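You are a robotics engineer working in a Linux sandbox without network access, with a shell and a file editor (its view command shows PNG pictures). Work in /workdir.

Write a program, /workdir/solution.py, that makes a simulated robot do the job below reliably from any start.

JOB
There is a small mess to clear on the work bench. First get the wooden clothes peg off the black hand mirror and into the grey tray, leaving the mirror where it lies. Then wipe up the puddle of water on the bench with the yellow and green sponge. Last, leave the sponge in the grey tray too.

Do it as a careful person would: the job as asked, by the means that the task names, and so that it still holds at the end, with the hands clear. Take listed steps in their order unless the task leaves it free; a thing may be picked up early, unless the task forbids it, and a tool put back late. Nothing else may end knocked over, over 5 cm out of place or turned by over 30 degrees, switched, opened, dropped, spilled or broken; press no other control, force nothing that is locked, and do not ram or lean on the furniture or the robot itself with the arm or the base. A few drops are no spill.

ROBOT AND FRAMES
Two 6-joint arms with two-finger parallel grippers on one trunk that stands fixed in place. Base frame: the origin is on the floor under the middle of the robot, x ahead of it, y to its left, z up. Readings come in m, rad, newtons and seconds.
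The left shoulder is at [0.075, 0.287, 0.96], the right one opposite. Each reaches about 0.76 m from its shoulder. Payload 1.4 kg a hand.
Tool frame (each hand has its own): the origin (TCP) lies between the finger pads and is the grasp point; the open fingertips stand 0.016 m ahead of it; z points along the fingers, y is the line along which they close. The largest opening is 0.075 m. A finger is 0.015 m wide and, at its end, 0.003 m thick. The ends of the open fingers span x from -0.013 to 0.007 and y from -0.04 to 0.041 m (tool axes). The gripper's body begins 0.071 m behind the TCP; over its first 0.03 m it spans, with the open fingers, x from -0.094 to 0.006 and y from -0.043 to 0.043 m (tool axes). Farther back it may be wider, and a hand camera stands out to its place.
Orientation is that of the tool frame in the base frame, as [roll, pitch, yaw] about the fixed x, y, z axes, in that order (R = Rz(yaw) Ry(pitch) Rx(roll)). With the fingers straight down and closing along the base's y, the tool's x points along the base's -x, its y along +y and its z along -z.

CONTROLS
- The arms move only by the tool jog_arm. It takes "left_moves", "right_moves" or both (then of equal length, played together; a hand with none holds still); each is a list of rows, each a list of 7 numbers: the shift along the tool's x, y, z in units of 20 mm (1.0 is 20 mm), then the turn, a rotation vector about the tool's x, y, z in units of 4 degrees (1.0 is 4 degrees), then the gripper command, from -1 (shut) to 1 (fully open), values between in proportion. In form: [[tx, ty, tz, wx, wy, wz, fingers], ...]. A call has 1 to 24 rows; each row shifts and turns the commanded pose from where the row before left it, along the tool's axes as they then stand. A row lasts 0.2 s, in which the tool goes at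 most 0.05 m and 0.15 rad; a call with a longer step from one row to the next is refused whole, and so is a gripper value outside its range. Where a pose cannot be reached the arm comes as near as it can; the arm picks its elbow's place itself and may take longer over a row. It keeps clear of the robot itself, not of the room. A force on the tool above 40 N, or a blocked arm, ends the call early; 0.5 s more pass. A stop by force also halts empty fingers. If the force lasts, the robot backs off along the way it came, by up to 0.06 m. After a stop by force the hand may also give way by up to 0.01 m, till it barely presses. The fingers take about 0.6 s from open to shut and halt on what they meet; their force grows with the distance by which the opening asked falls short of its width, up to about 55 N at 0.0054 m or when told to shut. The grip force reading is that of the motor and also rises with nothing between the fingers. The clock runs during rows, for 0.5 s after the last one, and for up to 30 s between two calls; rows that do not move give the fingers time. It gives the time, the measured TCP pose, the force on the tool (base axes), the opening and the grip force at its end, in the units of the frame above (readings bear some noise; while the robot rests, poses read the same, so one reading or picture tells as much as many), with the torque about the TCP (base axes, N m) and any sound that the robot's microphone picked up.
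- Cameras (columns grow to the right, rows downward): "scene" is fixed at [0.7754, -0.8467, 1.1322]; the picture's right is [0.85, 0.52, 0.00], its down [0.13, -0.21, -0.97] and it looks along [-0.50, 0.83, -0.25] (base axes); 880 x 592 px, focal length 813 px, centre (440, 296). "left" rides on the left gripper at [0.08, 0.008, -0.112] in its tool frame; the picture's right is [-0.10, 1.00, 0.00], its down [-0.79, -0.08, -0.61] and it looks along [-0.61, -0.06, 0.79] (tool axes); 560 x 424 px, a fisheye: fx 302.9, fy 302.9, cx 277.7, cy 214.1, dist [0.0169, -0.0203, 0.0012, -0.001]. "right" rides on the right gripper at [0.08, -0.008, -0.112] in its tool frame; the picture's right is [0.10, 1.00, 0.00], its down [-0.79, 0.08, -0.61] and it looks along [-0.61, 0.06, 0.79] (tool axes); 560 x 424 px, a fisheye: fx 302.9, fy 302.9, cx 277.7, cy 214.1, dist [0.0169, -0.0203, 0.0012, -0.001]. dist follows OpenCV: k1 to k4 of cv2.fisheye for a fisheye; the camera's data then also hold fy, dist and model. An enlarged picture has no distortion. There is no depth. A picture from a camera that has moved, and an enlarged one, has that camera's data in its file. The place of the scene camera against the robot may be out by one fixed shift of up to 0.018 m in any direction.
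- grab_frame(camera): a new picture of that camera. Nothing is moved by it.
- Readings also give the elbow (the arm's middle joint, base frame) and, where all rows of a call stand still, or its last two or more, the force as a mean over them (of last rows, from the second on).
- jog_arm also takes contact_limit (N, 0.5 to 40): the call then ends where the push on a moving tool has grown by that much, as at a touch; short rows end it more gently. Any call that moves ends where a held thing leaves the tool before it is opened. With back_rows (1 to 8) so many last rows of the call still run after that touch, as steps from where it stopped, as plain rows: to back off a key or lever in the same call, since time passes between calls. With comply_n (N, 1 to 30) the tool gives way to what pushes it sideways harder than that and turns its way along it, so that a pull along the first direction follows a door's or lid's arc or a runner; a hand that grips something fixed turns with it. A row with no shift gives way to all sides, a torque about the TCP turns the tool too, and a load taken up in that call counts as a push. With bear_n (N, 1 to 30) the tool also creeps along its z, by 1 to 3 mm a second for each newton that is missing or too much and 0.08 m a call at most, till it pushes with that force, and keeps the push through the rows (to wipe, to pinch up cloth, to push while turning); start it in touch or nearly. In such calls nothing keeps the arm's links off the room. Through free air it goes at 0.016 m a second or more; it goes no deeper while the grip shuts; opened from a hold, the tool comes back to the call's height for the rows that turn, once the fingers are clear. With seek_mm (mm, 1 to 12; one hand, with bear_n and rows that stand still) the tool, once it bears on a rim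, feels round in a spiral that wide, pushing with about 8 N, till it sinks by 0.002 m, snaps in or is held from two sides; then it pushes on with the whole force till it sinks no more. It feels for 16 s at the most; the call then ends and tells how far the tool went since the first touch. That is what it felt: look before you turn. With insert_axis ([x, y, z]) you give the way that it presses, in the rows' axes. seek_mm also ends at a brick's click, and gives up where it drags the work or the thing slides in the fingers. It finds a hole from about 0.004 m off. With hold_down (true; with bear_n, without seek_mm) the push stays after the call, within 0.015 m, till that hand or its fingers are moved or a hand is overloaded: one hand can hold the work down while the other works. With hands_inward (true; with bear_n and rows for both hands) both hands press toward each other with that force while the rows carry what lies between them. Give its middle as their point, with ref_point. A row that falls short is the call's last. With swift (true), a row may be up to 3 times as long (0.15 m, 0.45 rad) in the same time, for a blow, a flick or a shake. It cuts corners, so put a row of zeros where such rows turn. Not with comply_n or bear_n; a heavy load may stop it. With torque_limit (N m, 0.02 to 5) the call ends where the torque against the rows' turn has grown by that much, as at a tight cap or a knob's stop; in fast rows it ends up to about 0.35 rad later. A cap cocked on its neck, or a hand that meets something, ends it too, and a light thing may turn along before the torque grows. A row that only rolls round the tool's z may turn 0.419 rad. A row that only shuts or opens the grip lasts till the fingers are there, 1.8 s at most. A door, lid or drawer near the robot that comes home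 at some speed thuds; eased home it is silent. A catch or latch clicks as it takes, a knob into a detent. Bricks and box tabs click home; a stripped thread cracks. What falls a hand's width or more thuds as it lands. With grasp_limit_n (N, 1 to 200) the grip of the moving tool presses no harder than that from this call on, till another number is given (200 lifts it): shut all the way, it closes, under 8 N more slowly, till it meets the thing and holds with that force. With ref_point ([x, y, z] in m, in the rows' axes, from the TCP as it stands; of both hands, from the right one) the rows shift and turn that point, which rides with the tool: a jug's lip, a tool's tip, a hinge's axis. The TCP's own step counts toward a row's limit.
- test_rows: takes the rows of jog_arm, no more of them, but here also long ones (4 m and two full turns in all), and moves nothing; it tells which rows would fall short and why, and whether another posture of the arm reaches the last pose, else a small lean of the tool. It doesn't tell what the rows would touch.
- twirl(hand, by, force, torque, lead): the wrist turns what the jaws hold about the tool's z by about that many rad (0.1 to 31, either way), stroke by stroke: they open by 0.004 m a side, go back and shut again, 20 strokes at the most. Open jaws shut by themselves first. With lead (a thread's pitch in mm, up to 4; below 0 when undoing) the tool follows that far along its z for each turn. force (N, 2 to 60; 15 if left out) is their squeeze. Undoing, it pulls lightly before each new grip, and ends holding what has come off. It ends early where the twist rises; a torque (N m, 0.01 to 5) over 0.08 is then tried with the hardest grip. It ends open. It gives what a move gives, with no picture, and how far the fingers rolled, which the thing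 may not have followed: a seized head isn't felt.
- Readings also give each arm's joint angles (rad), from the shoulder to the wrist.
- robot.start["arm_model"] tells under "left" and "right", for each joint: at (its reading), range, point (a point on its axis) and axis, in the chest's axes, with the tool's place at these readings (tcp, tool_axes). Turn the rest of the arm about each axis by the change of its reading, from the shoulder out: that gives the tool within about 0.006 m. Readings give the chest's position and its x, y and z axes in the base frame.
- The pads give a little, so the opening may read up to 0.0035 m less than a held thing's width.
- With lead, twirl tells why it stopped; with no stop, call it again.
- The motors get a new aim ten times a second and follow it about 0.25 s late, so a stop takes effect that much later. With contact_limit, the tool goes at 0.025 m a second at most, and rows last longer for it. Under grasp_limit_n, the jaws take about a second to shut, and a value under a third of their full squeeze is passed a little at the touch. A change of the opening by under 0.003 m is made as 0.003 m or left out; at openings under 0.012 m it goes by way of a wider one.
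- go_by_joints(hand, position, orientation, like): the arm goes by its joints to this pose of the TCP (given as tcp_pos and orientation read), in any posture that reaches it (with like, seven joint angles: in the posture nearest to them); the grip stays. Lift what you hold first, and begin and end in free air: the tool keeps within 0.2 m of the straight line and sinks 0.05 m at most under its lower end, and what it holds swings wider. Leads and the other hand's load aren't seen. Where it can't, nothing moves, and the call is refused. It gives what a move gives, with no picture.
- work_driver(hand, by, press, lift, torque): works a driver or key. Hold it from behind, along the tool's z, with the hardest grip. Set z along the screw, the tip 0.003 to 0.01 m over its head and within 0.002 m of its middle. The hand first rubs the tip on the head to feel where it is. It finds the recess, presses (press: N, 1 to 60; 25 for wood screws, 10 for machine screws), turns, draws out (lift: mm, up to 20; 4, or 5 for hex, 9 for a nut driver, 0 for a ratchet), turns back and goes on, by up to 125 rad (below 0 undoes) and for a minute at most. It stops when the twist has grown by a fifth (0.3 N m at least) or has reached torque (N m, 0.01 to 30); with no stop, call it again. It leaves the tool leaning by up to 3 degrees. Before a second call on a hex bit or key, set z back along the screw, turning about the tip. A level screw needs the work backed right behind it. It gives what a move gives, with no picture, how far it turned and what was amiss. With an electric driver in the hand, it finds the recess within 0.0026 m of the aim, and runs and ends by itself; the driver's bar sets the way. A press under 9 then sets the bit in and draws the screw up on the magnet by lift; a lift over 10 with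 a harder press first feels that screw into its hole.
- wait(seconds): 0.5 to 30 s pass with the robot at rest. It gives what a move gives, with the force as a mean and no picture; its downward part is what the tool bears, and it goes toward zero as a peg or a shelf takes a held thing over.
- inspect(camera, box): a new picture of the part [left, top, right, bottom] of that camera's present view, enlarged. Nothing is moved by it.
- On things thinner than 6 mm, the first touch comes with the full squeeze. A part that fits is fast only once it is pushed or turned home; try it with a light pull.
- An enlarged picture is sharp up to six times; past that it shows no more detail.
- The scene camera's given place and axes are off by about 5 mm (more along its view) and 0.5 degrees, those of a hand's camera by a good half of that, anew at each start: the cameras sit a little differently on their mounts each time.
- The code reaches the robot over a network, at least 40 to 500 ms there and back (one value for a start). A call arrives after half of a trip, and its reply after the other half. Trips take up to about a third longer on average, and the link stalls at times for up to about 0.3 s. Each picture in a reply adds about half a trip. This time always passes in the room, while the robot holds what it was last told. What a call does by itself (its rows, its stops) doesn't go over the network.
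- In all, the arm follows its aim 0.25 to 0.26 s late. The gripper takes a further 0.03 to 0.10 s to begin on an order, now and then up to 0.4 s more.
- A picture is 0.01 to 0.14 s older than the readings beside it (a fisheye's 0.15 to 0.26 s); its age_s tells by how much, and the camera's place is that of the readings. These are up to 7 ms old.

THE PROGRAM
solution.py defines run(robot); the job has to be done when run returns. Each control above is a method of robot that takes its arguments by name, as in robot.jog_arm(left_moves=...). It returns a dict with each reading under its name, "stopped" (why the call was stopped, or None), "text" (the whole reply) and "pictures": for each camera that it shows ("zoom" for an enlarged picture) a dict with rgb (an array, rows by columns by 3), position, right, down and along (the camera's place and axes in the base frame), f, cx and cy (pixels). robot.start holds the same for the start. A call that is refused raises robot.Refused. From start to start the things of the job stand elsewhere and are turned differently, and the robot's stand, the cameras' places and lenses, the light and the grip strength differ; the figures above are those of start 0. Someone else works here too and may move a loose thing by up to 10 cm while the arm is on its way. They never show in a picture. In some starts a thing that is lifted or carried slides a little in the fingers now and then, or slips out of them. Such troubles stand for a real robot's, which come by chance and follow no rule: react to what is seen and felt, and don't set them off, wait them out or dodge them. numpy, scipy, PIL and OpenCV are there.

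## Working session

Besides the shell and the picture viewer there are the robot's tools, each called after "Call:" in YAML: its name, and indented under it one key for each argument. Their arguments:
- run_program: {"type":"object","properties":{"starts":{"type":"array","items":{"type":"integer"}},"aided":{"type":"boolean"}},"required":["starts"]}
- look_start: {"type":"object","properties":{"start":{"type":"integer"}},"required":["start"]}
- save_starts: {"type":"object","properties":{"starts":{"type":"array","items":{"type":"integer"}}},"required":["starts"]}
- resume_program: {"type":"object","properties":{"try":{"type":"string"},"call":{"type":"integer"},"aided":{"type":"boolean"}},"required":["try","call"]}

Start 0 reads:
clock: 0.0
left_tcp_pos: [0.2575, 0.0871, 1.0076]
left_orientation: [-3.135, -0.002, 3.136]
left_contact_force: [0.0, 0.1, -0.3]
left_ft_torque: [-0.01, -0.01, -0.01]
left_finger_gap: 0.0749
left_finger_force: 0.1
left_joint angles: [0.719, 0.194, 0.0, 1.504, 1.442, 1.564, 0.714]
left_elbow: [0.1129, 0.2529, 1.2188]
right_tcp_pos: [0.2639, -0.4582, 1.0035]
right_orientation: [-3.132, 0.0, 3.138]
right_contact_force: [0.0, -0.2, 0.0]
right_ft_torque: [0.0, -0.02, -0.02]
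right_finger_gap: 0.0749
right_finger_force: 0.0
right_joint angles: [-0.564, 0.08, 0.0, 1.648, 1.407, 1.58, -0.56]
right_elbow: [0.0951, -0.322, 1.223]
chest position: [0.0, 0.0002, 0.96]
chest axes: [[1.0, 0.0, 0.0], [0.0, 1.0, 0.0], [0.0, 0.0, 1.0]]
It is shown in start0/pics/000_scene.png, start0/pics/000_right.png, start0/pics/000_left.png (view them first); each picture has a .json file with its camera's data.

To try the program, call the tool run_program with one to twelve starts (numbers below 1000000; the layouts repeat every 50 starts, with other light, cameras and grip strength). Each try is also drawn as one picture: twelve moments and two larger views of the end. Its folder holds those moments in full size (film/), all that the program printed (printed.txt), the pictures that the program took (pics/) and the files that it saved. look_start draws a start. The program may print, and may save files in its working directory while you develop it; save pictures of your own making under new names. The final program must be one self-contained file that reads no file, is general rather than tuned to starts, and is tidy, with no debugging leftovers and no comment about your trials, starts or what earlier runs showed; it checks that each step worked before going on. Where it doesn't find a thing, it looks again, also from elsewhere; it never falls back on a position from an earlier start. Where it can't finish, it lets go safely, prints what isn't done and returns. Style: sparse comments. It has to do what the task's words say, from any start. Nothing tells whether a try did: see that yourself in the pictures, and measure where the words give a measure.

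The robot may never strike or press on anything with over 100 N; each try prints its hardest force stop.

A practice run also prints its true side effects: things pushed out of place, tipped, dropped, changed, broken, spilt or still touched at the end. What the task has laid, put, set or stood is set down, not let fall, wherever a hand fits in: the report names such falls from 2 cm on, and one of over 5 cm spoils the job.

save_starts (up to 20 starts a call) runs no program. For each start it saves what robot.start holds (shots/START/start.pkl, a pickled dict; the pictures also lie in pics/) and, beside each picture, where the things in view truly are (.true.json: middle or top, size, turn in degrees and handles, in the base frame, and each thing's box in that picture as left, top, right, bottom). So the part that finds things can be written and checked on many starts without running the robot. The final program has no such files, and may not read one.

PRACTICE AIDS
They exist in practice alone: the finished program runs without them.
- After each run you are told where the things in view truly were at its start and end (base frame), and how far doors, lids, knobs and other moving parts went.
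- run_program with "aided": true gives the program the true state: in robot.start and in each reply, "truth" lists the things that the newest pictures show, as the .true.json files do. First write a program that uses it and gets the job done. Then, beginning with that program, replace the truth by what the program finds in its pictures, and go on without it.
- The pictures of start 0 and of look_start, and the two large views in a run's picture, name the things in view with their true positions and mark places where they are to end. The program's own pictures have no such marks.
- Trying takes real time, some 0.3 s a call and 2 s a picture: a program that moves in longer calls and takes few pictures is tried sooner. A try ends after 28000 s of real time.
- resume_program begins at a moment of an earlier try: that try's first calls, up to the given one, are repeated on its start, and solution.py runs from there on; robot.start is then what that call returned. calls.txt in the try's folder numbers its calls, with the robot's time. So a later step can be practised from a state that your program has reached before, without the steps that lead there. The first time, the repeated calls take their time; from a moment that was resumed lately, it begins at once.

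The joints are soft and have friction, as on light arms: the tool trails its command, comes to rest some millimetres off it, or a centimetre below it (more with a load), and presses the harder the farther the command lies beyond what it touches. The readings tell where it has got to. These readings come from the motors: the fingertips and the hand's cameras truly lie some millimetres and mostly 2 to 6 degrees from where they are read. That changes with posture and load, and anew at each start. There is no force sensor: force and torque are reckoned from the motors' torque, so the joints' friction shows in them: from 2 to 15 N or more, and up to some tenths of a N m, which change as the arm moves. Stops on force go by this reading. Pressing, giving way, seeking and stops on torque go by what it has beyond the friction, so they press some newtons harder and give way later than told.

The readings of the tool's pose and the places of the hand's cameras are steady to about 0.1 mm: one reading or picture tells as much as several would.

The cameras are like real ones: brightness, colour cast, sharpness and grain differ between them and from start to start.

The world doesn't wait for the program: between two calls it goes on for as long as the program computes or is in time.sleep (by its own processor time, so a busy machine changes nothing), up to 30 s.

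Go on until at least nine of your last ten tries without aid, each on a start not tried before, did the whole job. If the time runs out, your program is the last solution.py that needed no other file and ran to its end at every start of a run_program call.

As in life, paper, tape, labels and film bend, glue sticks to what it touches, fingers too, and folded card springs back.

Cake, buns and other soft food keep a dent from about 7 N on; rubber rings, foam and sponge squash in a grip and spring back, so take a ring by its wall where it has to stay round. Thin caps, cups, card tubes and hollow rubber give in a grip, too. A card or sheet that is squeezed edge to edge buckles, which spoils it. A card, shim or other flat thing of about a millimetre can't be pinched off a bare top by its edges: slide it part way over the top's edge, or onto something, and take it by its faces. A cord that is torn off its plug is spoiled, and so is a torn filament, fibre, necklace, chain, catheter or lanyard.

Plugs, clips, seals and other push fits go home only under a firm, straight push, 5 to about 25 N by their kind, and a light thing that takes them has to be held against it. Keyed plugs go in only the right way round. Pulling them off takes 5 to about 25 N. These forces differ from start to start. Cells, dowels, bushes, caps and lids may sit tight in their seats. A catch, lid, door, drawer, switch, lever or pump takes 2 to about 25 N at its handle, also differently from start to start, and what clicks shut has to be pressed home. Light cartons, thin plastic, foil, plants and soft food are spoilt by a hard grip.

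```bash
cd /workdir; ls -laR . | head -50; cat start0/pics/*.json; nproc; python3 -c "import cv2, numpy, scipy; print(cv2.__version__, numpy.__version__, scipy.__version__)"; pip list 2>/dev/null
```

```text
.:
total 16
drwxr-xr-x  4 agent agent 4096 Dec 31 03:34 .
drwxr-xr-x 22 root  root  4096 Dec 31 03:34 ..
drwxr-xr-x  2 agent agent 4096 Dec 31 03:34 pics
drwxr-xr-x  3 agent agent 4096 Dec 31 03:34 start0

./pics:
total 8
drwxr-xr-x 2 agent agent 4096 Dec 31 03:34 .
drwxr-xr-x 4 agent agent 4096 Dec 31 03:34 ..

./start0:
total 12
drwxr-xr-x 3 agent agent 4096 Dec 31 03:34 .
drwxr-xr-x 4 agent agent 4096 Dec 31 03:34 ..
drwxr-xr-x 2 agent agent 4096 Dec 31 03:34 pics

./start0/pics:
total 1436
drwxr-xr-x 2 agent agent   4096 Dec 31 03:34 .
drwxr-xr-x 3 agent agent   4096 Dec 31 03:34 ..
-rw-r--r-- 1 agent agent    276 Jan  1  1970 000_left.json
-rw-r--r-- 1 agent agent 368228 Jan  1  1970 000_left.png
-rw-r--r-- 1 agent agent    273 Jan  1  1970 000_right.json
-rw-r--r-- 1 agent agent 337399 Jan  1  1970 000_right.png
-rw-r--r-- 1 agent agent    197 Jan  1  1970 000_scene.json
-rw-r--r-- 1 agent agent 739928 Jan  1  1970 000_scene.png
{"position": [0.1777, 0.0961, 1.1198], "right": [0.1019, 0.9947, -0.0082], "down": [0.7889, -0.0757, 0.6099], "along": [0.6061, -0.0686, -0.7925], "f": 302.9, "cx": 277.7, "cy": 214.1, "fy": 302.9, "dist": [0.0169, -0.0203, 0.0012, -0.001], "model": "fisheye", "age_s": 0.207}{"position": [0.1846, -0.464, 1.1163], "right": [-0.0945, 0.9955, -0.0116], "down": [0.7884, 0.082, 0.6097], "along": [0.608, 0.0485, -0.7926], "f": 302.9, "cx": 277.7, "cy": 214.1, "fy": 302.9, "dist": [0.0169, -0.0203, 0.0012, -0.001], "model": "fisheye", "age_s": 0.208}{"position": [0.7754, -0.8467, 1.1322], "right": [0.855, 0.5186, 0.0], "down": [0.1278, -0.2106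, -0.9692], "along": [-0.5026, 0.8287, -0.2463], "f": 813.3, "cx": 440.0, "cy": 296.0, "age_s": 0.056}2
4.12.0 2.3.5 1.16.1
```

View /workdir/start0/pics/000_scene.png

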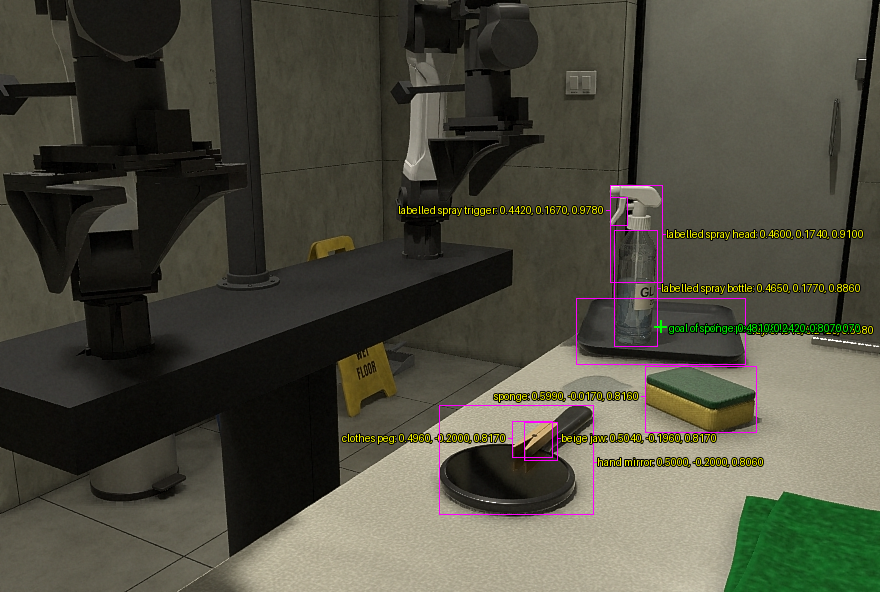

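View /workdir/start0/pics/000_right.png

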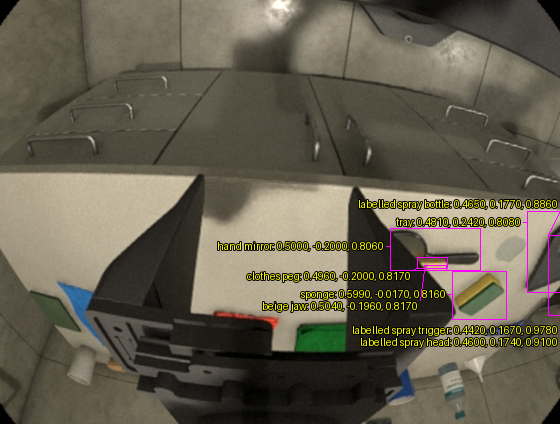

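View /workdir/start0/pics/000_left.png

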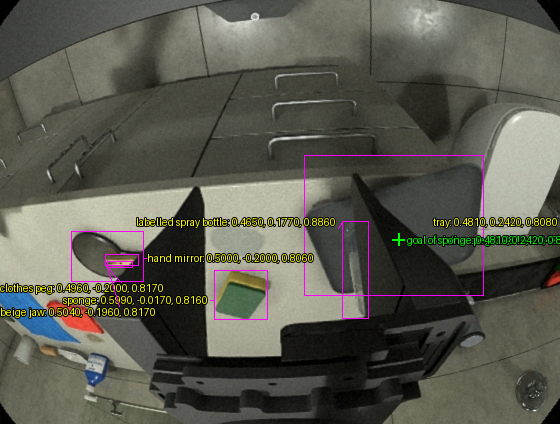

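Call:
save_starts:
  starts: [0,1,2,3,4,5,6,7,8,9,10,11,12,13,14,15,16,17,18,19]

```text
shots/0: start.pkl, pics/000_scene.true.json, pics/000_right.true.json, pics/000_left.true.json
shots/1: start.pkl, pics/000_scene.true.json, pics/000_right.true.json, pics/000_left.true.json
shots/2: start.pkl, pics/000_scene.true.json, pics/000_right.true.json, pics/000_left.true.json
shots/3: start.pkl, pics/000_scene.true.json, pics/000_right.true.json, pics/000_left.true.json
shots/4: start.pkl, pics/000_scene.true.json, pics/000_right.true.json, pics/000_left.true.json
shots/5: start.pkl, pics/000_scene.true.json, pics/000_right.true.json, pics/000_left.true.json
shots/6: start.pkl, pics/000_scene.true.json, pics/000_right.true.json, pics/000_left.true.json
shots/7: start.pkl, pics/000_scene.true.json, pics/000_right.true.json, pics/000_left.true.json
shots/8: start.pkl, pics/000_scene.true.json, pics/000_right.true.json, pics/000_left.true.json
shots/9: start.pkl, pics/000_scene.true.json, pics/000_right.true.json, pics/000_left.true.json
shots/10: start.pkl, pics/000_scene.true.json, pics/000_right.true.json, pics/000_left.true.json
shots/11: start.pkl, pics/000_scene.true.json, pics/000_right.true.json, pics/000_left.true.json
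shots/12: start.pkl, pics/000_scene.true.json, pics/000_right.true.json, pics/000_left.true.json
shots/13: start.pkl, pics/000_scene.true.json, pics/000_right.true.json, pics/000_left.true.json
shots/14: start.pkl, pics/000_scene.true.json, pics/000_right.true.json, pics/000_left.true.json
shots/15: start.pkl, pics/000_scene.true.json, pics/000_right.true.json, pics/000_left.true.json
shots/16: start.pkl, pics/000_scene.true.json, pics/000_right.true.json, pics/000_left.true.json
shots/17: start.pkl, pics/000_scene.true.json, pics/000_right.true.json, pics/000_left.true.json
shots/18: start.pkl, pics/000_scene.true.json, pics/000_right.true.json, pics/000_left.true.json
shots/19: start.pkl, pics/000_scene.true.json, pics/000_right.true.json, pics/000_left.true.json
```

```bash
cd /workdir; ls -R shots/0; cat shots/0/pics/000_scene.true.json; echo; cat shots/0/pics/000_left.true.json; echo; python3 -c "
import pickle
d=pickle.load(open('shots/0/start.pkl','rb'))
for k,v in d.items():
    if k=='pictures':
        for c,p in v.items(): print(c,{a:(b if a!='rgb' else b.shape) for a,b in p.items()})
    else: print(k,repr(v))
"
```

```text
shots/0:
pics
start.pkl

shots/0/pics:
000_left.json
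000_left.png
000_left.true.json
000_right.json
000_right.png
000_right.true.json
000_scene.json
000_scene.png
000_scene.true.json
{"time_s": 0.0, "things": [{"name": "clothes peg", "centre": [0.496, -0.2, 0.817], "size": [0.072, 0.007, 0.01], "yaw": -90.0, "tilt": 1, "foot_top_z": [0.811, 0.822], "box": [512, 421, 552, 457]}, {"name": "tray", "centre": [0.481, 0.242, 0.808], "size": [0.255, 0.205, 0.016], "yaw": 106.0, "tilt": 0, "foot_top_z": [0.8, 0.816], "box": [576, 298, 745, 364]}, {"name": "sponge", "centre": [0.599, -0.017, 0.816], "corners": [[0.653, -0.012, 0.817], [0.574, 0.031, 0.803], [0.545, -0.022, 0.817], [0.624, -0.065, 0.829]], "top_z": 0.832, "box": [645, 366, 756, 432]}, {"name": "hand mirror", "centre": [0.5, -0.2, 0.806], "size": [0.235, 0.115, 0.012], "yaw": -90.0, "tilt": 0, "foot_top_z": [0.8, 0.812], "handles": [[0.5, -0.129, 0.806]], "box": [439, 405, 593, 514]}, {"name": "labelled spray trigger", "centre": [0.442, 0.167, 0.978], "handles": [[0.437, 0.165, 0.97]], "moves": "turns", "axis": [0.39, -0.92, 0.0], "pivot": [0.446, 0.169, 0.995], "now": -0.0, "shut_open": [0.0, 22.0], "box": [610, 197, 627, 225]}, {"name": "labelled spray head", "centre": [0.46, 0.174, 0.91], "size": [0.064, 0.028, 0.197], "yaw": 23.0, "tilt": 0, "foot_top_z": [0.812, 1.009], "box": [610, 185, 662, 282]}, {"name": "labelled spray bottle", "centre": [0.465, 0.177, 0.886], "size": [0.048, 0.047, 0.164], "yaw": 23.0, "tilt": 0, "foot_top_z": [0.804, 0.968], "box": [614, 230, 657, 346]}, {"name": "beige jaw", "centre": [0.504, -0.196, 0.817], "moves": "turns", "axis": [0.0, -0.01, -1.0], "pivot": [0.5, -0.205, 0.817], "now": -0.0, "shut_open": [0.0, 16.0], "box": [524, 422, 557, 460]}]}
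{"time_s": 0.0, "things": [{"name": "clothes peg", "centre": [0.496, -0.2, 0.817], "size": [0.072, 0.007, 0.01], "yaw": -90.0, "tilt": 1, "foot_top_z": [0.811, 0.822], "box": [105, 254, 138, 265]}, {"name": "tray", "centre": [0.481, 0.242, 0.808], "size": [0.255, 0.205, 0.016], "yaw": 106.0, "tilt": 0, "foot_top_z": [0.8, 0.816], "box": [304, 155, 483, 295]}, {"name": "sponge", "centre": [0.599, -0.017, 0.816], "corners": [[0.653, -0.012, 0.817], [0.574, 0.031, 0.803], [0.545, -0.022, 0.817], [0.624, -0.065, 0.829]], "top_z": 0.832, "box": [214, 270, 267, 319]}, {"name": "hand mirror", "centre": [0.5, -0.2, 0.806], "size": [0.235, 0.115, 0.012], "yaw": -90.0, "tilt": 0, "foot_top_z": [0.8, 0.812], "handles": [[0.5, -0.129, 0.806]], "box": [71, 231, 143, 281]}, {"name": "labelled spray trigger", "centre": [0.442, 0.167, 0.978], "handles": [[0.437, 0.165, 0.97]], "moves": "turns", "axis": [0.39, -0.92, 0.0], "pivot": [0.446, 0.169, 0.995], "now": -0.0, "shut_open": [0.0, 22.0]}, {"name": "labelled spray head", "centre": [0.46, 0.174, 0.91], "size": [0.064, 0.028, 0.197], "yaw": 23.0, "tilt": 0, "foot_top_z": [0.812, 1.009]}, {"name": "labelled spray bottle", "centre": [0.465, 0.177, 0.886], "size": [0.048, 0.047, 0.164], "yaw": 23.0, "tilt": 0, "foot_top_z": [0.804, 0.968], "box": [342, 221, 368, 318]}, {"name": "beige jaw", "centre": [0.504, -0.196, 0.817], "moves": "turns", "axis": [0.0, -0.01, -1.0], "pivot": [0.5, -0.205, 0.817], "now": -0.0, "shut_open": [0.0, 16.0], "box": [107, 261, 132, 267]}]}
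stopped None
text 'clock: 0.0\nleft_tcp_pos: [0.2575, 0.0871, 1.0076]\nleft_orientation: [-3.135, -0.002, 3.136]\nleft_contact_force: [0.0, 0.1, -0.3]\nleft_ft_torque: [-0.01, -0.01, -0.01]\nleft_finger_gap: 0.0749\nleft_finger_force: 0.1\nleft_joint angles: [0.719, 0.194, 0.0, 1.504, 1.442, 1.564, 0.714]\nleft_elbow: [0.1129, 0.2529, 1.2188]\nright_tcp_pos: [0.2639, -0.4582, 1.0035]\nright_orientation: [-3.132, 0.0, 3.138]\nright_contact_force: [0.0, -0.2, 0.0]\nright_ft_torque: [0.0, -0.02, -0.02]\nright_finger_gap: 0.0749\nright_finger_force: 0.0\nright_joint angles: [-0.564, 0.08, 0.0, 1.648, 1.407, 1.58, -0.56]\nright_elbow: [0.0951, -0.322, 1.223]\nchest position: [0.0, 0.0002, 0.96]\nchest axes: [[1.0, 0.0, 0.0], [0.0, 1.0, 0.0], [0.0, 0.0, 1.0]]'
clock 0.0
left_tcp_pos [0.2575, 0.0871, 1.0076]
left_orientation [-3.135, -0.002, 3.136]
left_contact_force [0.0, 0.1, -0.3]
left_ft_torque [-0.01, -0.01, -0.01]
left_finger_gap 0.0749
left_finger_force 0.1
left_joint angles [0.719, 0.194, 0.0, 1.504, 1.442, 1.564, 0.714]
left_elbow [0.1129, 0.2529, 1.2188]
right_tcp_pos [0.2639, -0.4582, 1.0035]
right_orientation [-3.132, 0.0, 3.138]
right_contact_force [0.0, -0.2, 0.0]
right_ft_torque [0.0, -0.02, -0.02]
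right_finger_gap 0.0749
right_finger_force 0.0
right_joint angles [-0.564, 0.08, 0.0, 1.648, 1.407, 1.58, -0.56]
right_elbow [0.0951, -0.322, 1.223]
chest position [0.0, 0.0002, 0.96]
chest axes [[1.0, 0.0, 0.0], [0.0, 1.0, 0.0], [0.0, 0.0, 1.0]]
scene {'position': array([ 0.7754, -0.8467,  1.1322]), 'right': array([0.855 , 0.5186, 0.    ]), 'down': array([ 0.1278, -0.2106, -0.9692]), 'along': array([-0.5026,  0.8287, -0.2463]), 'f': 813.3, 'cx': 440.0, 'cy': 296.0, 'age_s': 0.056, 'rgb': (592, 880, 3)}
right {'position': array([ 0.1846, -0.464 ,  1.1163]), 'right': array([-0.0945,  0.9955, -0.0116]), 'down': array([0.7884, 0.082 , 0.6097]), 'along': array([ 0.608 ,  0.0485, -0.7926]), 'f': 302.9, 'cx': 277.7, 'cy': 214.1, 'fy': 302.9, 'dist': array([ 0.0169, -0.0203,  0.0012, -0.001 ]), 'model': 'fisheye', 'age_s': 0.208, 'rgb': (424, 560, 3)}
left {'position': array([0.1777, 0.0961, 1.1198]), 'right': array([ 0.1019,  0.9947, -0.0082]), 'down': array([ 0.7889, -0.0757,  0.6099]), 'along': array([ 0.6061, -0.0686, -0.7925]), 'f': 302.9, 'cx': 277.7, 'cy': 214.1, 'fy': 302.9, 'dist': array([ 0.0169, -0.0203,  0.0012, -0.001 ]), 'model': 'fisheye', 'age_s': 0.207, 'rgb': (424, 560, 3)}
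arm_model {'left': {'at': [0.7196, 0.19286, 0.0, 1.50378, 1.44182, 1.56434, 0.71471], 'range': [[-2.58309, 3.01942], [-1.53589, 2.05949], [0.0, 0.0], [0.03491, 3.05433], [-1.53589, 1.53589], [0.03491, 3.10669], [-2.05949, 2.05949]], 'point': [[0.06, 0.3, -0.0409], [0.075, 0.2868, 0.0], [0.075, 0.2868, 0.0], [0.1131, 0.2534, 0.2591], [0.3016, 0.0883, 0.2878], [0.3315, 0.0621, 0.214], [0.3017, 0.0879, 0.1785]], 'axis': [[0.0, 0.0, -1.0], [0.6591, 0.7521, 0.0], [0.0, 0.0, 0.0], [0.6591, 0.7521, 0.0], [0.6591, 0.7521, 0.0], [0.7521, -0.6591, 0.0029], [0.002, 0.0068, 1.0]], 'slides': [False, False, False, False, False, False, False], 'tcp': [0.2574, 0.0872, 0.0476], 'tool_axes': [[-1.0, 0.0049, 0.002], [0.0049, 1.0, -0.0068], [-0.002, -0.0068, -1.0]]}, 'right': {'at': [-0.56287, 0.08081, 0.0, 1.64777, 1.40726, 1.5804, -0.55955], 'range': [[-2.58309, 3.01942], [-1.53589, 2.05949], [0.0, 0.0], [0.03491, 3.05433], [-1.53589, 1.53589], [0.03491, 3.10669], [-2.05949, 2.05949]], 'point': [[0.06, -0.3, -0.0409], [0.0769, -0.3107, 0.0], [0.0769, -0.3107, 0.0], [0.095, -0.322, 0.2631], [0.3076, -0.4562, 0.2839], [0.3413, -0.4775, 0.2101], [0.3079, -0.4568, 0.1746]], 'axis': [[0.0, 0.0, 1.0], [0.5337, 0.8457, 0.0], [0.0, 0.0, 0.0], [0.5337, 0.8457, 0.0], [0.5337, 0.8457, 0.0], [-0.8457, 0.5337, -0.0057], [-0.0003, -0.0111, -0.9999]], 'slides': [False, False, False, False, False, False, False], 'tcp': [0.2639, -0.4581, 0.0436], 'tool_axes': [[-1.0, 0.0034, 0.0003], [0.0034, 0.9999, -0.0111], [-0.0003, -0.0111, -0.9999]]}}
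```

Call:
save_starts:
  starts: [20,21,22,23,24,25,26,27,28,29]

```text
shots/20: start.pkl, pics/000_scene.true.json, pics/000_right.true.json, pics/000_left.true.json
shots/21: start.pkl, pics/000_scene.true.json, pics/000_right.true.json, pics/000_left.true.json
shots/22: start.pkl, pics/000_scene.true.json, pics/000_right.true.json, pics/000_left.true.json
shots/23: start.pkl, pics/000_scene.true.json, pics/000_right.true.json, pics/000_left.true.json
shots/24: start.pkl, pics/000_scene.true.json, pics/000_right.true.json, pics/000_left.true.json
shots/25: start.pkl, pics/000_scene.true.json, pics/000_right.true.json, pics/000_left.true.json
shots/26: start.pkl, pics/000_scene.true.json, pics/000_right.true.json, pics/000_left.true.json
shots/27: start.pkl, pics/000_scene.true.json, pics/000_right.true.json, pics/000_left.true.json
shots/28: start.pkl, pics/000_scene.true.json, pics/000_right.true.json, pics/000_left.true.json
shots/29: start.pkl, pics/000_scene.true.json, pics/000_right.true.json, pics/000_left.true.json
```

```bash
cd /workdir; mkdir -p tmp; cat > tmp/mont.py <<'E'
import pickle,sys,numpy as np,cv2
def mont(ids,cam,cols,scale,out):
    ims=[]
    for i in ids:
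        d=pickle.load(open(f'shots/{i}/start.pkl','rb'))
        im=cv2.resize(d['pictures'][cam]['rgb'][:,:,::-1].copy(),None,fx=scale,fy=scale,interpolation=cv2.INTER_AREA)
        cv2.putText(im,str(i),(5,25),0,0.9,(0,255,255),2); ims.append(im)
    while len(ims)%cols: ims.append(ims[0]*0)
    cv2.imwrite(out,np.vstack([np.hstack(ims[r:r+cols]) for r in range(0,len(ims),cols)]))
if __name__=='__main__':
    mont(range(0,9),'scene',3,0.7,'tmp/m0.png'); mont(range(9,18),'scene',3,0.7,'tmp/m1.png')
E
python3 tmp/mont.py
python3 -c "
import json,pickle
for i in range(20):
    d=pickle.load(open(f'shots/{i}/start.pkl','rb'))
    print(i,d['left_tcp_pos'],d['right_tcp_pos'],d['pictures']['scene']['position'],d['pictures']['scene']['along'],d['pictures']['scene']['f'],d['chest position'])
    T={}
    for c in ['scene','left','right']:
        for t in json.load(open(f'shots/{i}/pics/000_{c}.true.json'))['things']: T[t['name']]=t
    for n,t in T.items():
        if 'trigger' in n or 'head' in n: continue
        print('    ',n,t['centre'],t.get('size'),t.get('yaw'),t.get('foot_top_z'),t.get('corners',''),t.get('top_z',''))
"
```

```text
0 [0.2575, 0.0871, 1.0076] [0.2639, -0.4582, 1.0035] [ 0.7754 -0.8467  1.1322] [-0.5026  0.8287 -0.2463] 813.3 [0.0, 0.0002, 0.96]
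     clothes peg [0.496, -0.2, 0.817] [0.072, 0.007, 0.01] -90.0 [0.811, 0.822]  
     tray [0.481, 0.242, 0.808] [0.255, 0.205, 0.016] 106.0 [0.8, 0.816]  
     sponge [0.599, -0.017, 0.816] None None None [[0.653, -0.012, 0.817], [0.574, 0.031, 0.803], [0.545, -0.022, 0.817], [0.624, -0.065, 0.829]] 0.832
     hand mirror [0.5, -0.2, 0.806] [0.235, 0.115, 0.012] -90.0 [0.8, 0.812]  
     labelled spray bottle [0.465, 0.177, 0.886] [0.048, 0.047, 0.164] 23.0 [0.804, 0.968]  
     beige jaw [0.504, -0.196, 0.817] None None None  
1 [0.2602, 0.087, 1.0074] [0.2643, -0.4629, 1.0076] [ 0.7367 -0.7993  1.2855] [-0.4793  0.7724 -0.4167] 792.2 [-0.0001, 0.0001, 0.9599]
     clothes peg [0.446, -0.2, 0.817] [0.072, 0.007, 0.01] -90.0 [0.811, 0.822]  
     tray [0.465, 0.244, 0.808] [0.255, 0.205, 0.016] 178.0 [0.8, 0.816]  
     sponge [0.544, -0.033, 0.816] None None None [[0.59, -0.062, 0.829], [0.588, -0.002, 0.817], [0.498, -0.005, 0.803], [0.5, -0.064, 0.817]] 0.832
     hand mirror [0.45, -0.2, 0.806] [0.235, 0.115, 0.012] -90.0 [0.8, 0.812]  
     labelled spray bottle [0.522, 0.209, 0.886] [0.048, 0.047, 0.164] 95.0 [0.804, 0.968]  
     beige jaw [0.454, -0.196, 0.817] None None None  
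     top left drawer [0.54, 0.135, 0.667] None None None  
2 [0.3222, 0.2264, 1.0066] [0.2823, -0.4343, 1.005] [0.7203 0.8013 1.2506] [-0.359 -0.835 -0.417] 813.3 [0.0001, -0.0001, 0.9601]
     clothes peg [0.496, -0.1, 0.817] [0.072, 0.007, 0.01] -90.0 [0.811, 0.822]  
     tray [0.495, 0.301, 0.808] [0.255, 0.205, 0.016] 6.0 [0.8, 0.816]  
     sponge [0.633, -0.022, 0.816] None None None [[0.684, -0.004, 0.803], [0.597, 0.018, 0.817], [0.582, -0.04, 0.803], [0.669, -0.062, 0.803]] 0.832
     hand mirror [0.5, -0.1, 0.806] [0.235, 0.115, 0.012] -90.0 [0.8, 0.812]  
     labelled spray bottle [0.433, 0.328, 0.886] [0.048, 0.047, 0.164] -77.0 [0.804, 0.968]  
     beige jaw [0.504, -0.096, 0.817] None None None  
     top left drawer [0.59, 0.235, 0.667] None None None  
3 [0.3176, 0.2352, 1.0072] [0.2901, -0.4245, 1.0061] [ 0.8453 -0.7668  1.2274] [-0.5438  0.7731 -0.3265] 813.3 [-0.0, 0.0, 0.9599]
     clothes peg [0.496, -0.1, 0.817] [0.072, 0.007, 0.01] -90.0 [0.811, 0.822]  
     tray [0.48, 0.303, 0.808] [0.255, 0.205, 0.016] 1.0 [0.8, 0.816]  
     sponge [0.636, 0.08, 0.816] None None None [[0.684, 0.105, 0.803], [0.595, 0.115, 0.803], [0.588, 0.055, 0.803], [0.677, 0.045, 0.829]] 0.832
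     hand mirror [0.5, -0.1, 0.806] [0.235, 0.115, 0.012] -90.0 [0.8, 0.812]  
     labelled spray bottle [0.421, 0.335, 0.886] [0.048, 0.047, 0.164] -82.0 [0.804, 0.968]  
     beige jaw [0.504, -0.096, 0.817] None None None  
     top left drawer [0.59, 0.235, 0.667] None None None  
4 [0.2936, 0.1563, 1.0078] [0.2718, -0.4473, 1.0046] [-0.0132  0.6869  1.2139] [ 0.5499 -0.7435 -0.3804] 794.9 [0.0001, 0.0001, 0.96]
     clothes peg [0.446, -0.15, 0.817] [0.072, 0.007, 0.01] -90.0 [0.811, 0.822]  
     tray [0.47, 0.24, 0.808] [0.255, 0.205, 0.016] -90.0 [0.8, 0.816]  
     sponge [0.572, -0.013, 0.816] None None None [[0.611, 0.024, 0.803], [0.552, 0.037, 0.803], [0.533, -0.05, 0.829], [0.592, -0.063, 0.803]] 0.832
     hand mirror [0.45, -0.15, 0.806] [0.235, 0.115, 0.012] -90.0 [0.8, 0.812]  
     labelled spray bottle [0.503, 0.298, 0.886] [0.048, 0.047, 0.164] -173.0 [0.804, 0.968]  
     beige jaw [0.454, -0.146, 0.817] None None None  
     top left drawer [0.54, 0.185, 0.667] None None None  
5 [0.2932, 0.16, 1.0072] [0.2691, -0.451, 1.0056] [ 0.8872 -0.7932  1.1119] [-0.6091  0.7655 -0.2072] 813.3 [0.0, 0.0, 0.9601]
     clothes peg [0.496, -0.15, 0.817] [0.072, 0.007, 0.01] -90.0 [0.811, 0.822]  
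     tray [0.487, 0.266, 0.808] [0.255, 0.205, 0.016] -2.0 [0.8, 0.816]  
     sponge [0.63, -0.067, 0.816] None None None [[0.684, -0.067, 0.817], [0.609, -0.017, 0.829], [0.576, -0.067, 0.803], [0.65, -0.117, 0.803]] 0.832
     hand mirror [0.5, -0.15, 0.806] [0.235, 0.115, 0.012] -90.0 [0.8, 0.812]  
     labelled spray bottle [0.43, 0.301, 0.886] [0.048, 0.047, 0.164] -85.0 [0.804, 0.968]  
     beige jaw [0.504, -0.146, 0.817] None None None  
6 [0.2844, 0.1711, 1.0072] [0.2908, -0.4218, 1.0062] [0.6099 0.8589 1.3131] [-0.2363 -0.8361 -0.4951] 741.3 [0.0, -0.0001, 0.96]
     clothes peg [0.496, -0.1, 0.817] [0.072, 0.007, 0.01] -90.0 [0.811, 0.822]  
     tray [0.481, 0.351, 0.808] [0.255, 0.205, 0.016] -174.0 [0.8, 0.816]  
     sponge [0.642, 0.051, 0.816] None None None [[0.676, 0.009, 0.803], [0.667, 0.098, 0.803], [0.608, 0.093, 0.803], [0.617, 0.003, 0.829]] 0.832
     hand mirror [0.5, -0.1, 0.806] [0.235, 0.115, 0.012] -90.0 [0.8, 0.812]  
     labelled spray bottle [0.543, 0.325, 0.886] [0.048, 0.047, 0.164] 103.0 [0.804, 0.968]  
     beige jaw [0.504, -0.096, 0.817] None None None  
7 [0.302, 0.1423, 1.0065] [0.2614, -0.4616, 1.0066] [ 0.3233 -0.9189  1.11  ] [ 0.0958  0.9768 -0.1917] 813.3 [-0.0001, 0.0, 0.9601]
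     clothes peg [0.446, -0.15, 0.817] [0.072, 0.007, 0.01] -90.0 [0.811, 0.822]  
     tray [0.457, 0.216, 0.808] [0.255, 0.205, 0.016] 179.0 [0.8, 0.816]  
     sponge [0.574, -0.116, 0.816] None None None [[0.613, -0.153, 0.803], [0.594, -0.066, 0.817], [0.535, -0.079, 0.803], [0.554, -0.166, 0.803]] 0.832
     hand mirror [0.45, -0.15, 0.806] [0.235, 0.115, 0.012] -90.0 [0.8, 0.812]  
     labelled spray bottle [0.515, 0.182, 0.886] [0.048, 0.047, 0.164] 96.0 [0.804, 0.968]  
     beige jaw [0.454, -0.146, 0.817] None None None  
     top left drawer [0.54, 0.185, 0.667] None None None  
8 [0.3042, 0.1367, 1.0089] [0.2701, -0.458, 1.0091] [ 0.7959 -0.7662  1.2633] [-0.5477  0.7365 -0.3971] 804.1 [-0.0, -0.0, 0.96]
     clothes peg [0.446, -0.2, 0.817] [0.072, 0.007, 0.01] -90.0 [0.811, 0.822]  
     tray [0.47, 0.234, 0.808] [0.255, 0.205, 0.016] 102.0 [0.8, 0.816]  
     sponge [0.552, 0.027, 0.816] None None None [[0.602, 0.047, 0.803], [0.514, 0.065, 0.829], [0.502, 0.007, 0.803], [0.59, -0.012, 0.803]] 0.832
     hand mirror [0.45, -0.2, 0.806] [0.235, 0.115, 0.012] -90.0 [0.8, 0.812]  
     labelled spray bottle [0.45, 0.17, 0.886] [0.048, 0.047, 0.164] 19.0 [0.804, 0.968]  
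     beige jaw [0.454, -0.196, 0.817] None None None  
     top left drawer [0.54, 0.135, 0.667] None None None  
9 [0.327, 0.2234, 1.0073] [0.2844, -0.428, 1.0054] [0.0092 1.1385 1.2155] [ 0.3194 -0.9104 -0.2628] 813.3 [-0.0001, -0.0, 0.96]
     clothes peg [0.446, -0.1, 0.817] [0.072, 0.007, 0.01] -90.0 [0.811, 0.822]  
     tray [0.47, 0.29, 0.808] [0.255, 0.205, 0.016] -90.0 [0.8, 0.816]  
     sponge [0.571, 0.005, 0.816] None None None [[0.616, -0.025, 0.817], [0.581, 0.058, 0.829], [0.526, 0.034, 0.803], [0.561, -0.048, 0.803]] 0.832
     hand mirror [0.45, -0.1, 0.806] [0.235, 0.115, 0.012] -90.0 [0.8, 0.812]  
     labelled spray bottle [0.503, 0.348, 0.886] [0.048, 0.047, 0.164] -173.0 [0.804, 0.968]  
     beige jaw [0.454, -0.096, 0.817] None None None  
     top left drawer [0.54, 0.235, 0.667] None None None  
10 [0.2837, 0.1755, 1.007] [0.2804, -0.4365, 1.0049] [ 0.6922 -0.8014  1.2489] [-0.3078  0.8787 -0.3649] 813.3 [-0.0001, 0.0, 0.9599]
     clothes peg [0.446, -0.15, 0.817] [0.072, 0.007, 0.01] -90.0 [0.811, 0.822]  
     tray [0.446, 0.286, 0.808] [0.255, 0.205, 0.016] -171.0 [0.8, 0.816]  
     sponge [0.561, 0.043, 0.816] None None None [[0.61, 0.02, 0.803], [0.6, 0.08, 0.803], [0.512, 0.065, 0.817], [0.522, 0.006, 0.803]] 0.832
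     hand mirror [0.45, -0.15, 0.806] [0.235, 0.115, 0.012] -90.0 [0.8, 0.812]  
     labelled spray bottle [0.509, 0.262, 0.886] [0.048, 0.047, 0.164] 106.0 [0.804, 0.968]  
     beige jaw [0.454, -0.146, 0.817] None None None  
     top left drawer [0.54, 0.185, 0.667] None None None  
11 [0.2995, 0.149, 1.0074] [0.2762, -0.4427, 1.0051] [0.8486 1.1062 1.1816] [-0.3992 -0.8898 -0.2209] 813.3 [-0.0, 0.0, 0.96]
     clothes peg [0.446, -0.15, 0.817] [0.072, 0.007, 0.01] -90.0 [0.811, 0.822]  
     tray [0.466, 0.267, 0.808] [0.255, 0.205, 0.016] 88.0 [0.8, 0.816]  
     sponge [0.582, 0.009, 0.816] None None None [[0.622, 0.045, 0.803], [0.564, 0.06, 0.803], [0.542, -0.027, 0.817], [0.6, -0.042, 0.803]] 0.832
     hand mirror [0.45, -0.15, 0.806] [0.235, 0.115, 0.012] -90.0 [0.8, 0.812]  
     labelled spray bottle [0.431, 0.21, 0.886] [0.048, 0.047, 0.164] 5.0 [0.804, 0.968]  
     beige jaw [0.454, -0.146, 0.817] None None None  
     top left drawer [0.54, 0.185, 0.667] None None None  
12 [0.3085, 0.1282, 1.0076] [0.274, -0.4463, 1.0038] [0.117  1.1096 1.2205] [ 0.2555 -0.9284 -0.27  ] 813.3 [0.0, 0.0001, 0.96]
     clothes peg [0.496, -0.15, 0.817] [0.072, 0.007, 0.01] -90.0 [0.811, 0.822]  
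     tray [0.52, 0.24, 0.808] [0.255, 0.205, 0.016] -90.0 [0.8, 0.816]  
     sponge [0.589, 0.013, 0.816] None None None [[0.634, -0.017, 0.803], [0.634, 0.043, 0.803], [0.544, 0.043, 0.817], [0.544, -0.017, 0.803]] 0.832
     hand mirror [0.5, -0.15, 0.806] [0.235, 0.115, 0.012] -90.0 [0.8, 0.812]  
     labelled spray bottle [0.553, 0.298, 0.886] [0.048, 0.047, 0.164] -173.0 [0.804, 0.968]  
     beige jaw [0.504, -0.146, 0.817] None None None  
     top left drawer [0.59, 0.185, 0.667] None None None  
13 [0.3009, 0.1418, 1.0074] [0.2735, -0.4521, 1.006] [ 0.7582 -0.8313  1.239 ] [-0.4542  0.8206 -0.3469] 813.3 [-0.0, -0.0001, 0.9601]
     clothes peg [0.496, -0.15, 0.817] [0.072, 0.007, 0.01] -90.0 [0.811, 0.822]  
     tray [0.526, 0.269, 0.808] [0.255, 0.205, 0.016] 92.0 [0.8, 0.816]  
     sponge [0.643, -0.042, 0.816] None None None [[0.696, -0.031, 0.817], [0.613, 0.003, 0.803], [0.59, -0.053, 0.817], [0.673, -0.087, 0.829]] 0.832
     hand mirror [0.5, -0.15, 0.806] [0.235, 0.115, 0.012] -90.0 [0.8, 0.812]  
     labelled spray bottle [0.495, 0.21, 0.886] [0.048, 0.047, 0.164] 9.0 [0.804, 0.968]  
     beige jaw [0.504, -0.146, 0.817] None None None  
     top left drawer [0.59, 0.185, 0.667] None None None  
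14 [0.2909, 0.1687, 1.0082] [0.2732, -0.4519, 1.0055] [ 0.8703 -0.727   1.3381] [-0.4771  0.7545 -0.4506] 813.3 [-0.0002, -0.0, 0.96]
     clothes peg [0.496, -0.15, 0.817] [0.072, 0.007, 0.01] -90.0 [0.811, 0.822]  
     tray [0.485, 0.279, 0.808] [0.255, 0.205, 0.016] 116.0 [0.8, 0.816]  
     sponge [0.625, -0.05, 0.816] None None None [[0.657, -0.093, 0.803], [0.653, -0.004, 0.803], [0.593, -0.007, 0.803], [0.597, -0.096, 0.829]] 0.832
     hand mirror [0.5, -0.15, 0.806] [0.235, 0.115, 0.012] -90.0 [0.8, 0.812]  
     labelled spray bottle [0.481, 0.212, 0.886] [0.048, 0.047, 0.164] 33.0 [0.804, 0.968]  
     beige jaw [0.504, -0.146, 0.817] None None None  
15 [0.3168, 0.2317, 1.0066] [0.2809, -0.4367, 1.0051] [-0.1089  0.7102  1.107 ] [ 0.5598 -0.7952 -0.233 ] 803.6 [0.0001, 0.0001, 0.9599]
     clothes peg [0.446, -0.15, 0.817] [0.072, 0.007, 0.01] -90.0 [0.811, 0.822]  
     tray [0.415, 0.273, 0.808] [0.255, 0.205, 0.016] -91.0 [0.8, 0.816]  
     sponge [0.54, 0.05, 0.816] None None None [[0.573, 0.093, 0.829], [0.513, 0.097, 0.803], [0.507, 0.007, 0.803], [0.567, 0.003, 0.803]] 0.832
     hand mirror [0.45, -0.15, 0.806] [0.235, 0.115, 0.012] -90.0 [0.8, 0.812]  
     labelled spray bottle [0.449, 0.331, 0.886] [0.048, 0.047, 0.164] -173.0 [0.804, 0.968]  
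     beige jaw [0.454, -0.146, 0.817] None None None  
     top left drawer [0.54, 0.185, 0.667] None None None  
16 [0.2968, 0.1511, 1.0077] [0.2734, -0.4472, 1.0063] [0.4884 0.7894 1.2934] [-0.1618 -0.8575 -0.4884] 722.1 [0.0002, -0.0001, 0.9599]
     clothes peg [0.446, -0.15, 0.817] [0.072, 0.007, 0.01] -90.0 [0.811, 0.822]  
     tray [0.425, 0.252, 0.808] [0.255, 0.205, 0.016] 88.0 [0.8, 0.816]  
     sponge [0.593, -0.018, 0.816] None None None [[0.643, 0.001, 0.817], [0.556, 0.021, 0.829], [0.542, -0.037, 0.817], [0.63, -0.058, 0.803]] 0.832
     hand mirror [0.45, -0.15, 0.806] [0.235, 0.115, 0.012] -90.0 [0.8, 0.812]  
     labelled spray bottle [0.39, 0.195, 0.886] [0.048, 0.047, 0.164] 5.0 [0.804, 0.968]  
     beige jaw [0.454, -0.146, 0.817] None None None  
     top left drawer [0.54, 0.185, 0.667] None None None  
17 [0.2358, 0.1346, 1.034] [0.2722, -0.449, 1.0042] [ 0.9484 -0.7553  1.1268] [-0.6722  0.7066 -0.2212] 813.3 [-0.0, 0.0, 0.9598]
     clothes peg [0.496, -0.15, 0.817] [0.072, 0.007, 0.01] -90.0 [0.811, 0.822]  
     tray [0.503, 0.256, 0.808] [0.255, 0.205, 0.016] 94.0 [0.8, 0.816]  
     sponge [0.637, -0.025, 0.816] None None None [[0.684, 0.001, 0.803], [0.595, 0.009, 0.803], [0.59, -0.051, 0.803], [0.679, -0.059, 0.817]] 0.832
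     hand mirror [0.5, -0.15, 0.806] [0.235, 0.115, 0.012] -90.0 [0.8, 0.812]  
     labelled spray bottle [0.475, 0.195, 0.886] [0.048, 0.047, 0.164] 12.0 [0.804, 0.968]  
     beige jaw [0.504, -0.146, 0.817] None None None  
18 [0.2628, 0.0692, 1.0084] [0.2531, -0.4772, 1.0052] [ 0.4306 -0.9324  1.1661] [ 0.0109  0.9642 -0.2648] 813.3 [0.0, 0.0, 0.96]
     clothes peg [0.446, -0.2, 0.817] [0.072, 0.007, 0.01] -90.0 [0.811, 0.822]  
     tray [0.44, 0.196, 0.808] [0.255, 0.205, 0.016] 0.0 [0.8, 0.816]  
     sponge [0.579, -0.118, 0.816] None None None [[0.624, -0.148, 0.803], [0.59, -0.065, 0.817], [0.534, -0.088, 0.803], [0.568, -0.171, 0.803]] 0.832
     hand mirror [0.45, -0.2, 0.806] [0.235, 0.115, 0.012] -90.0 [0.8, 0.812]  
     labelled spray bottle [0.381, 0.229, 0.886] [0.048, 0.047, 0.164] -83.0 [0.804, 0.968]  
     beige jaw [0.454, -0.196, 0.817] None None None  
     top left drawer [0.54, 0.135, 0.667] None None None  
19 [0.2913, 0.1655, 1.0071] [0.2756, -0.4447, 1.0055] [ 0.7835 -0.7751  1.3004] [-0.3905  0.8201 -0.4183] 813.3 [0.0001, 0.0, 0.96]
     clothes peg [0.496, -0.15, 0.817] [0.072, 0.007, 0.01] -90.0 [0.811, 0.822]  
     tray [0.475, 0.247, 0.808] [0.255, 0.205, 0.016] -88.0 [0.8, 0.816]  
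     sponge [0.636, 0.025, 0.816] None None None [[0.676, -0.011, 0.817], [0.654, 0.076, 0.829], [0.596, 0.061, 0.817], [0.618, -0.026, 0.803]] 0.832
     hand mirror [0.5, -0.15, 0.806] [0.235, 0.115, 0.012] -90.0 [0.8, 0.812]  
     labelled spray bottle [0.506, 0.306, 0.886] [0.048, 0.047, 0.164] -171.0 [0.804, 0.968]  
     beige jaw [0.504, -0.146, 0.817] None None None  
```

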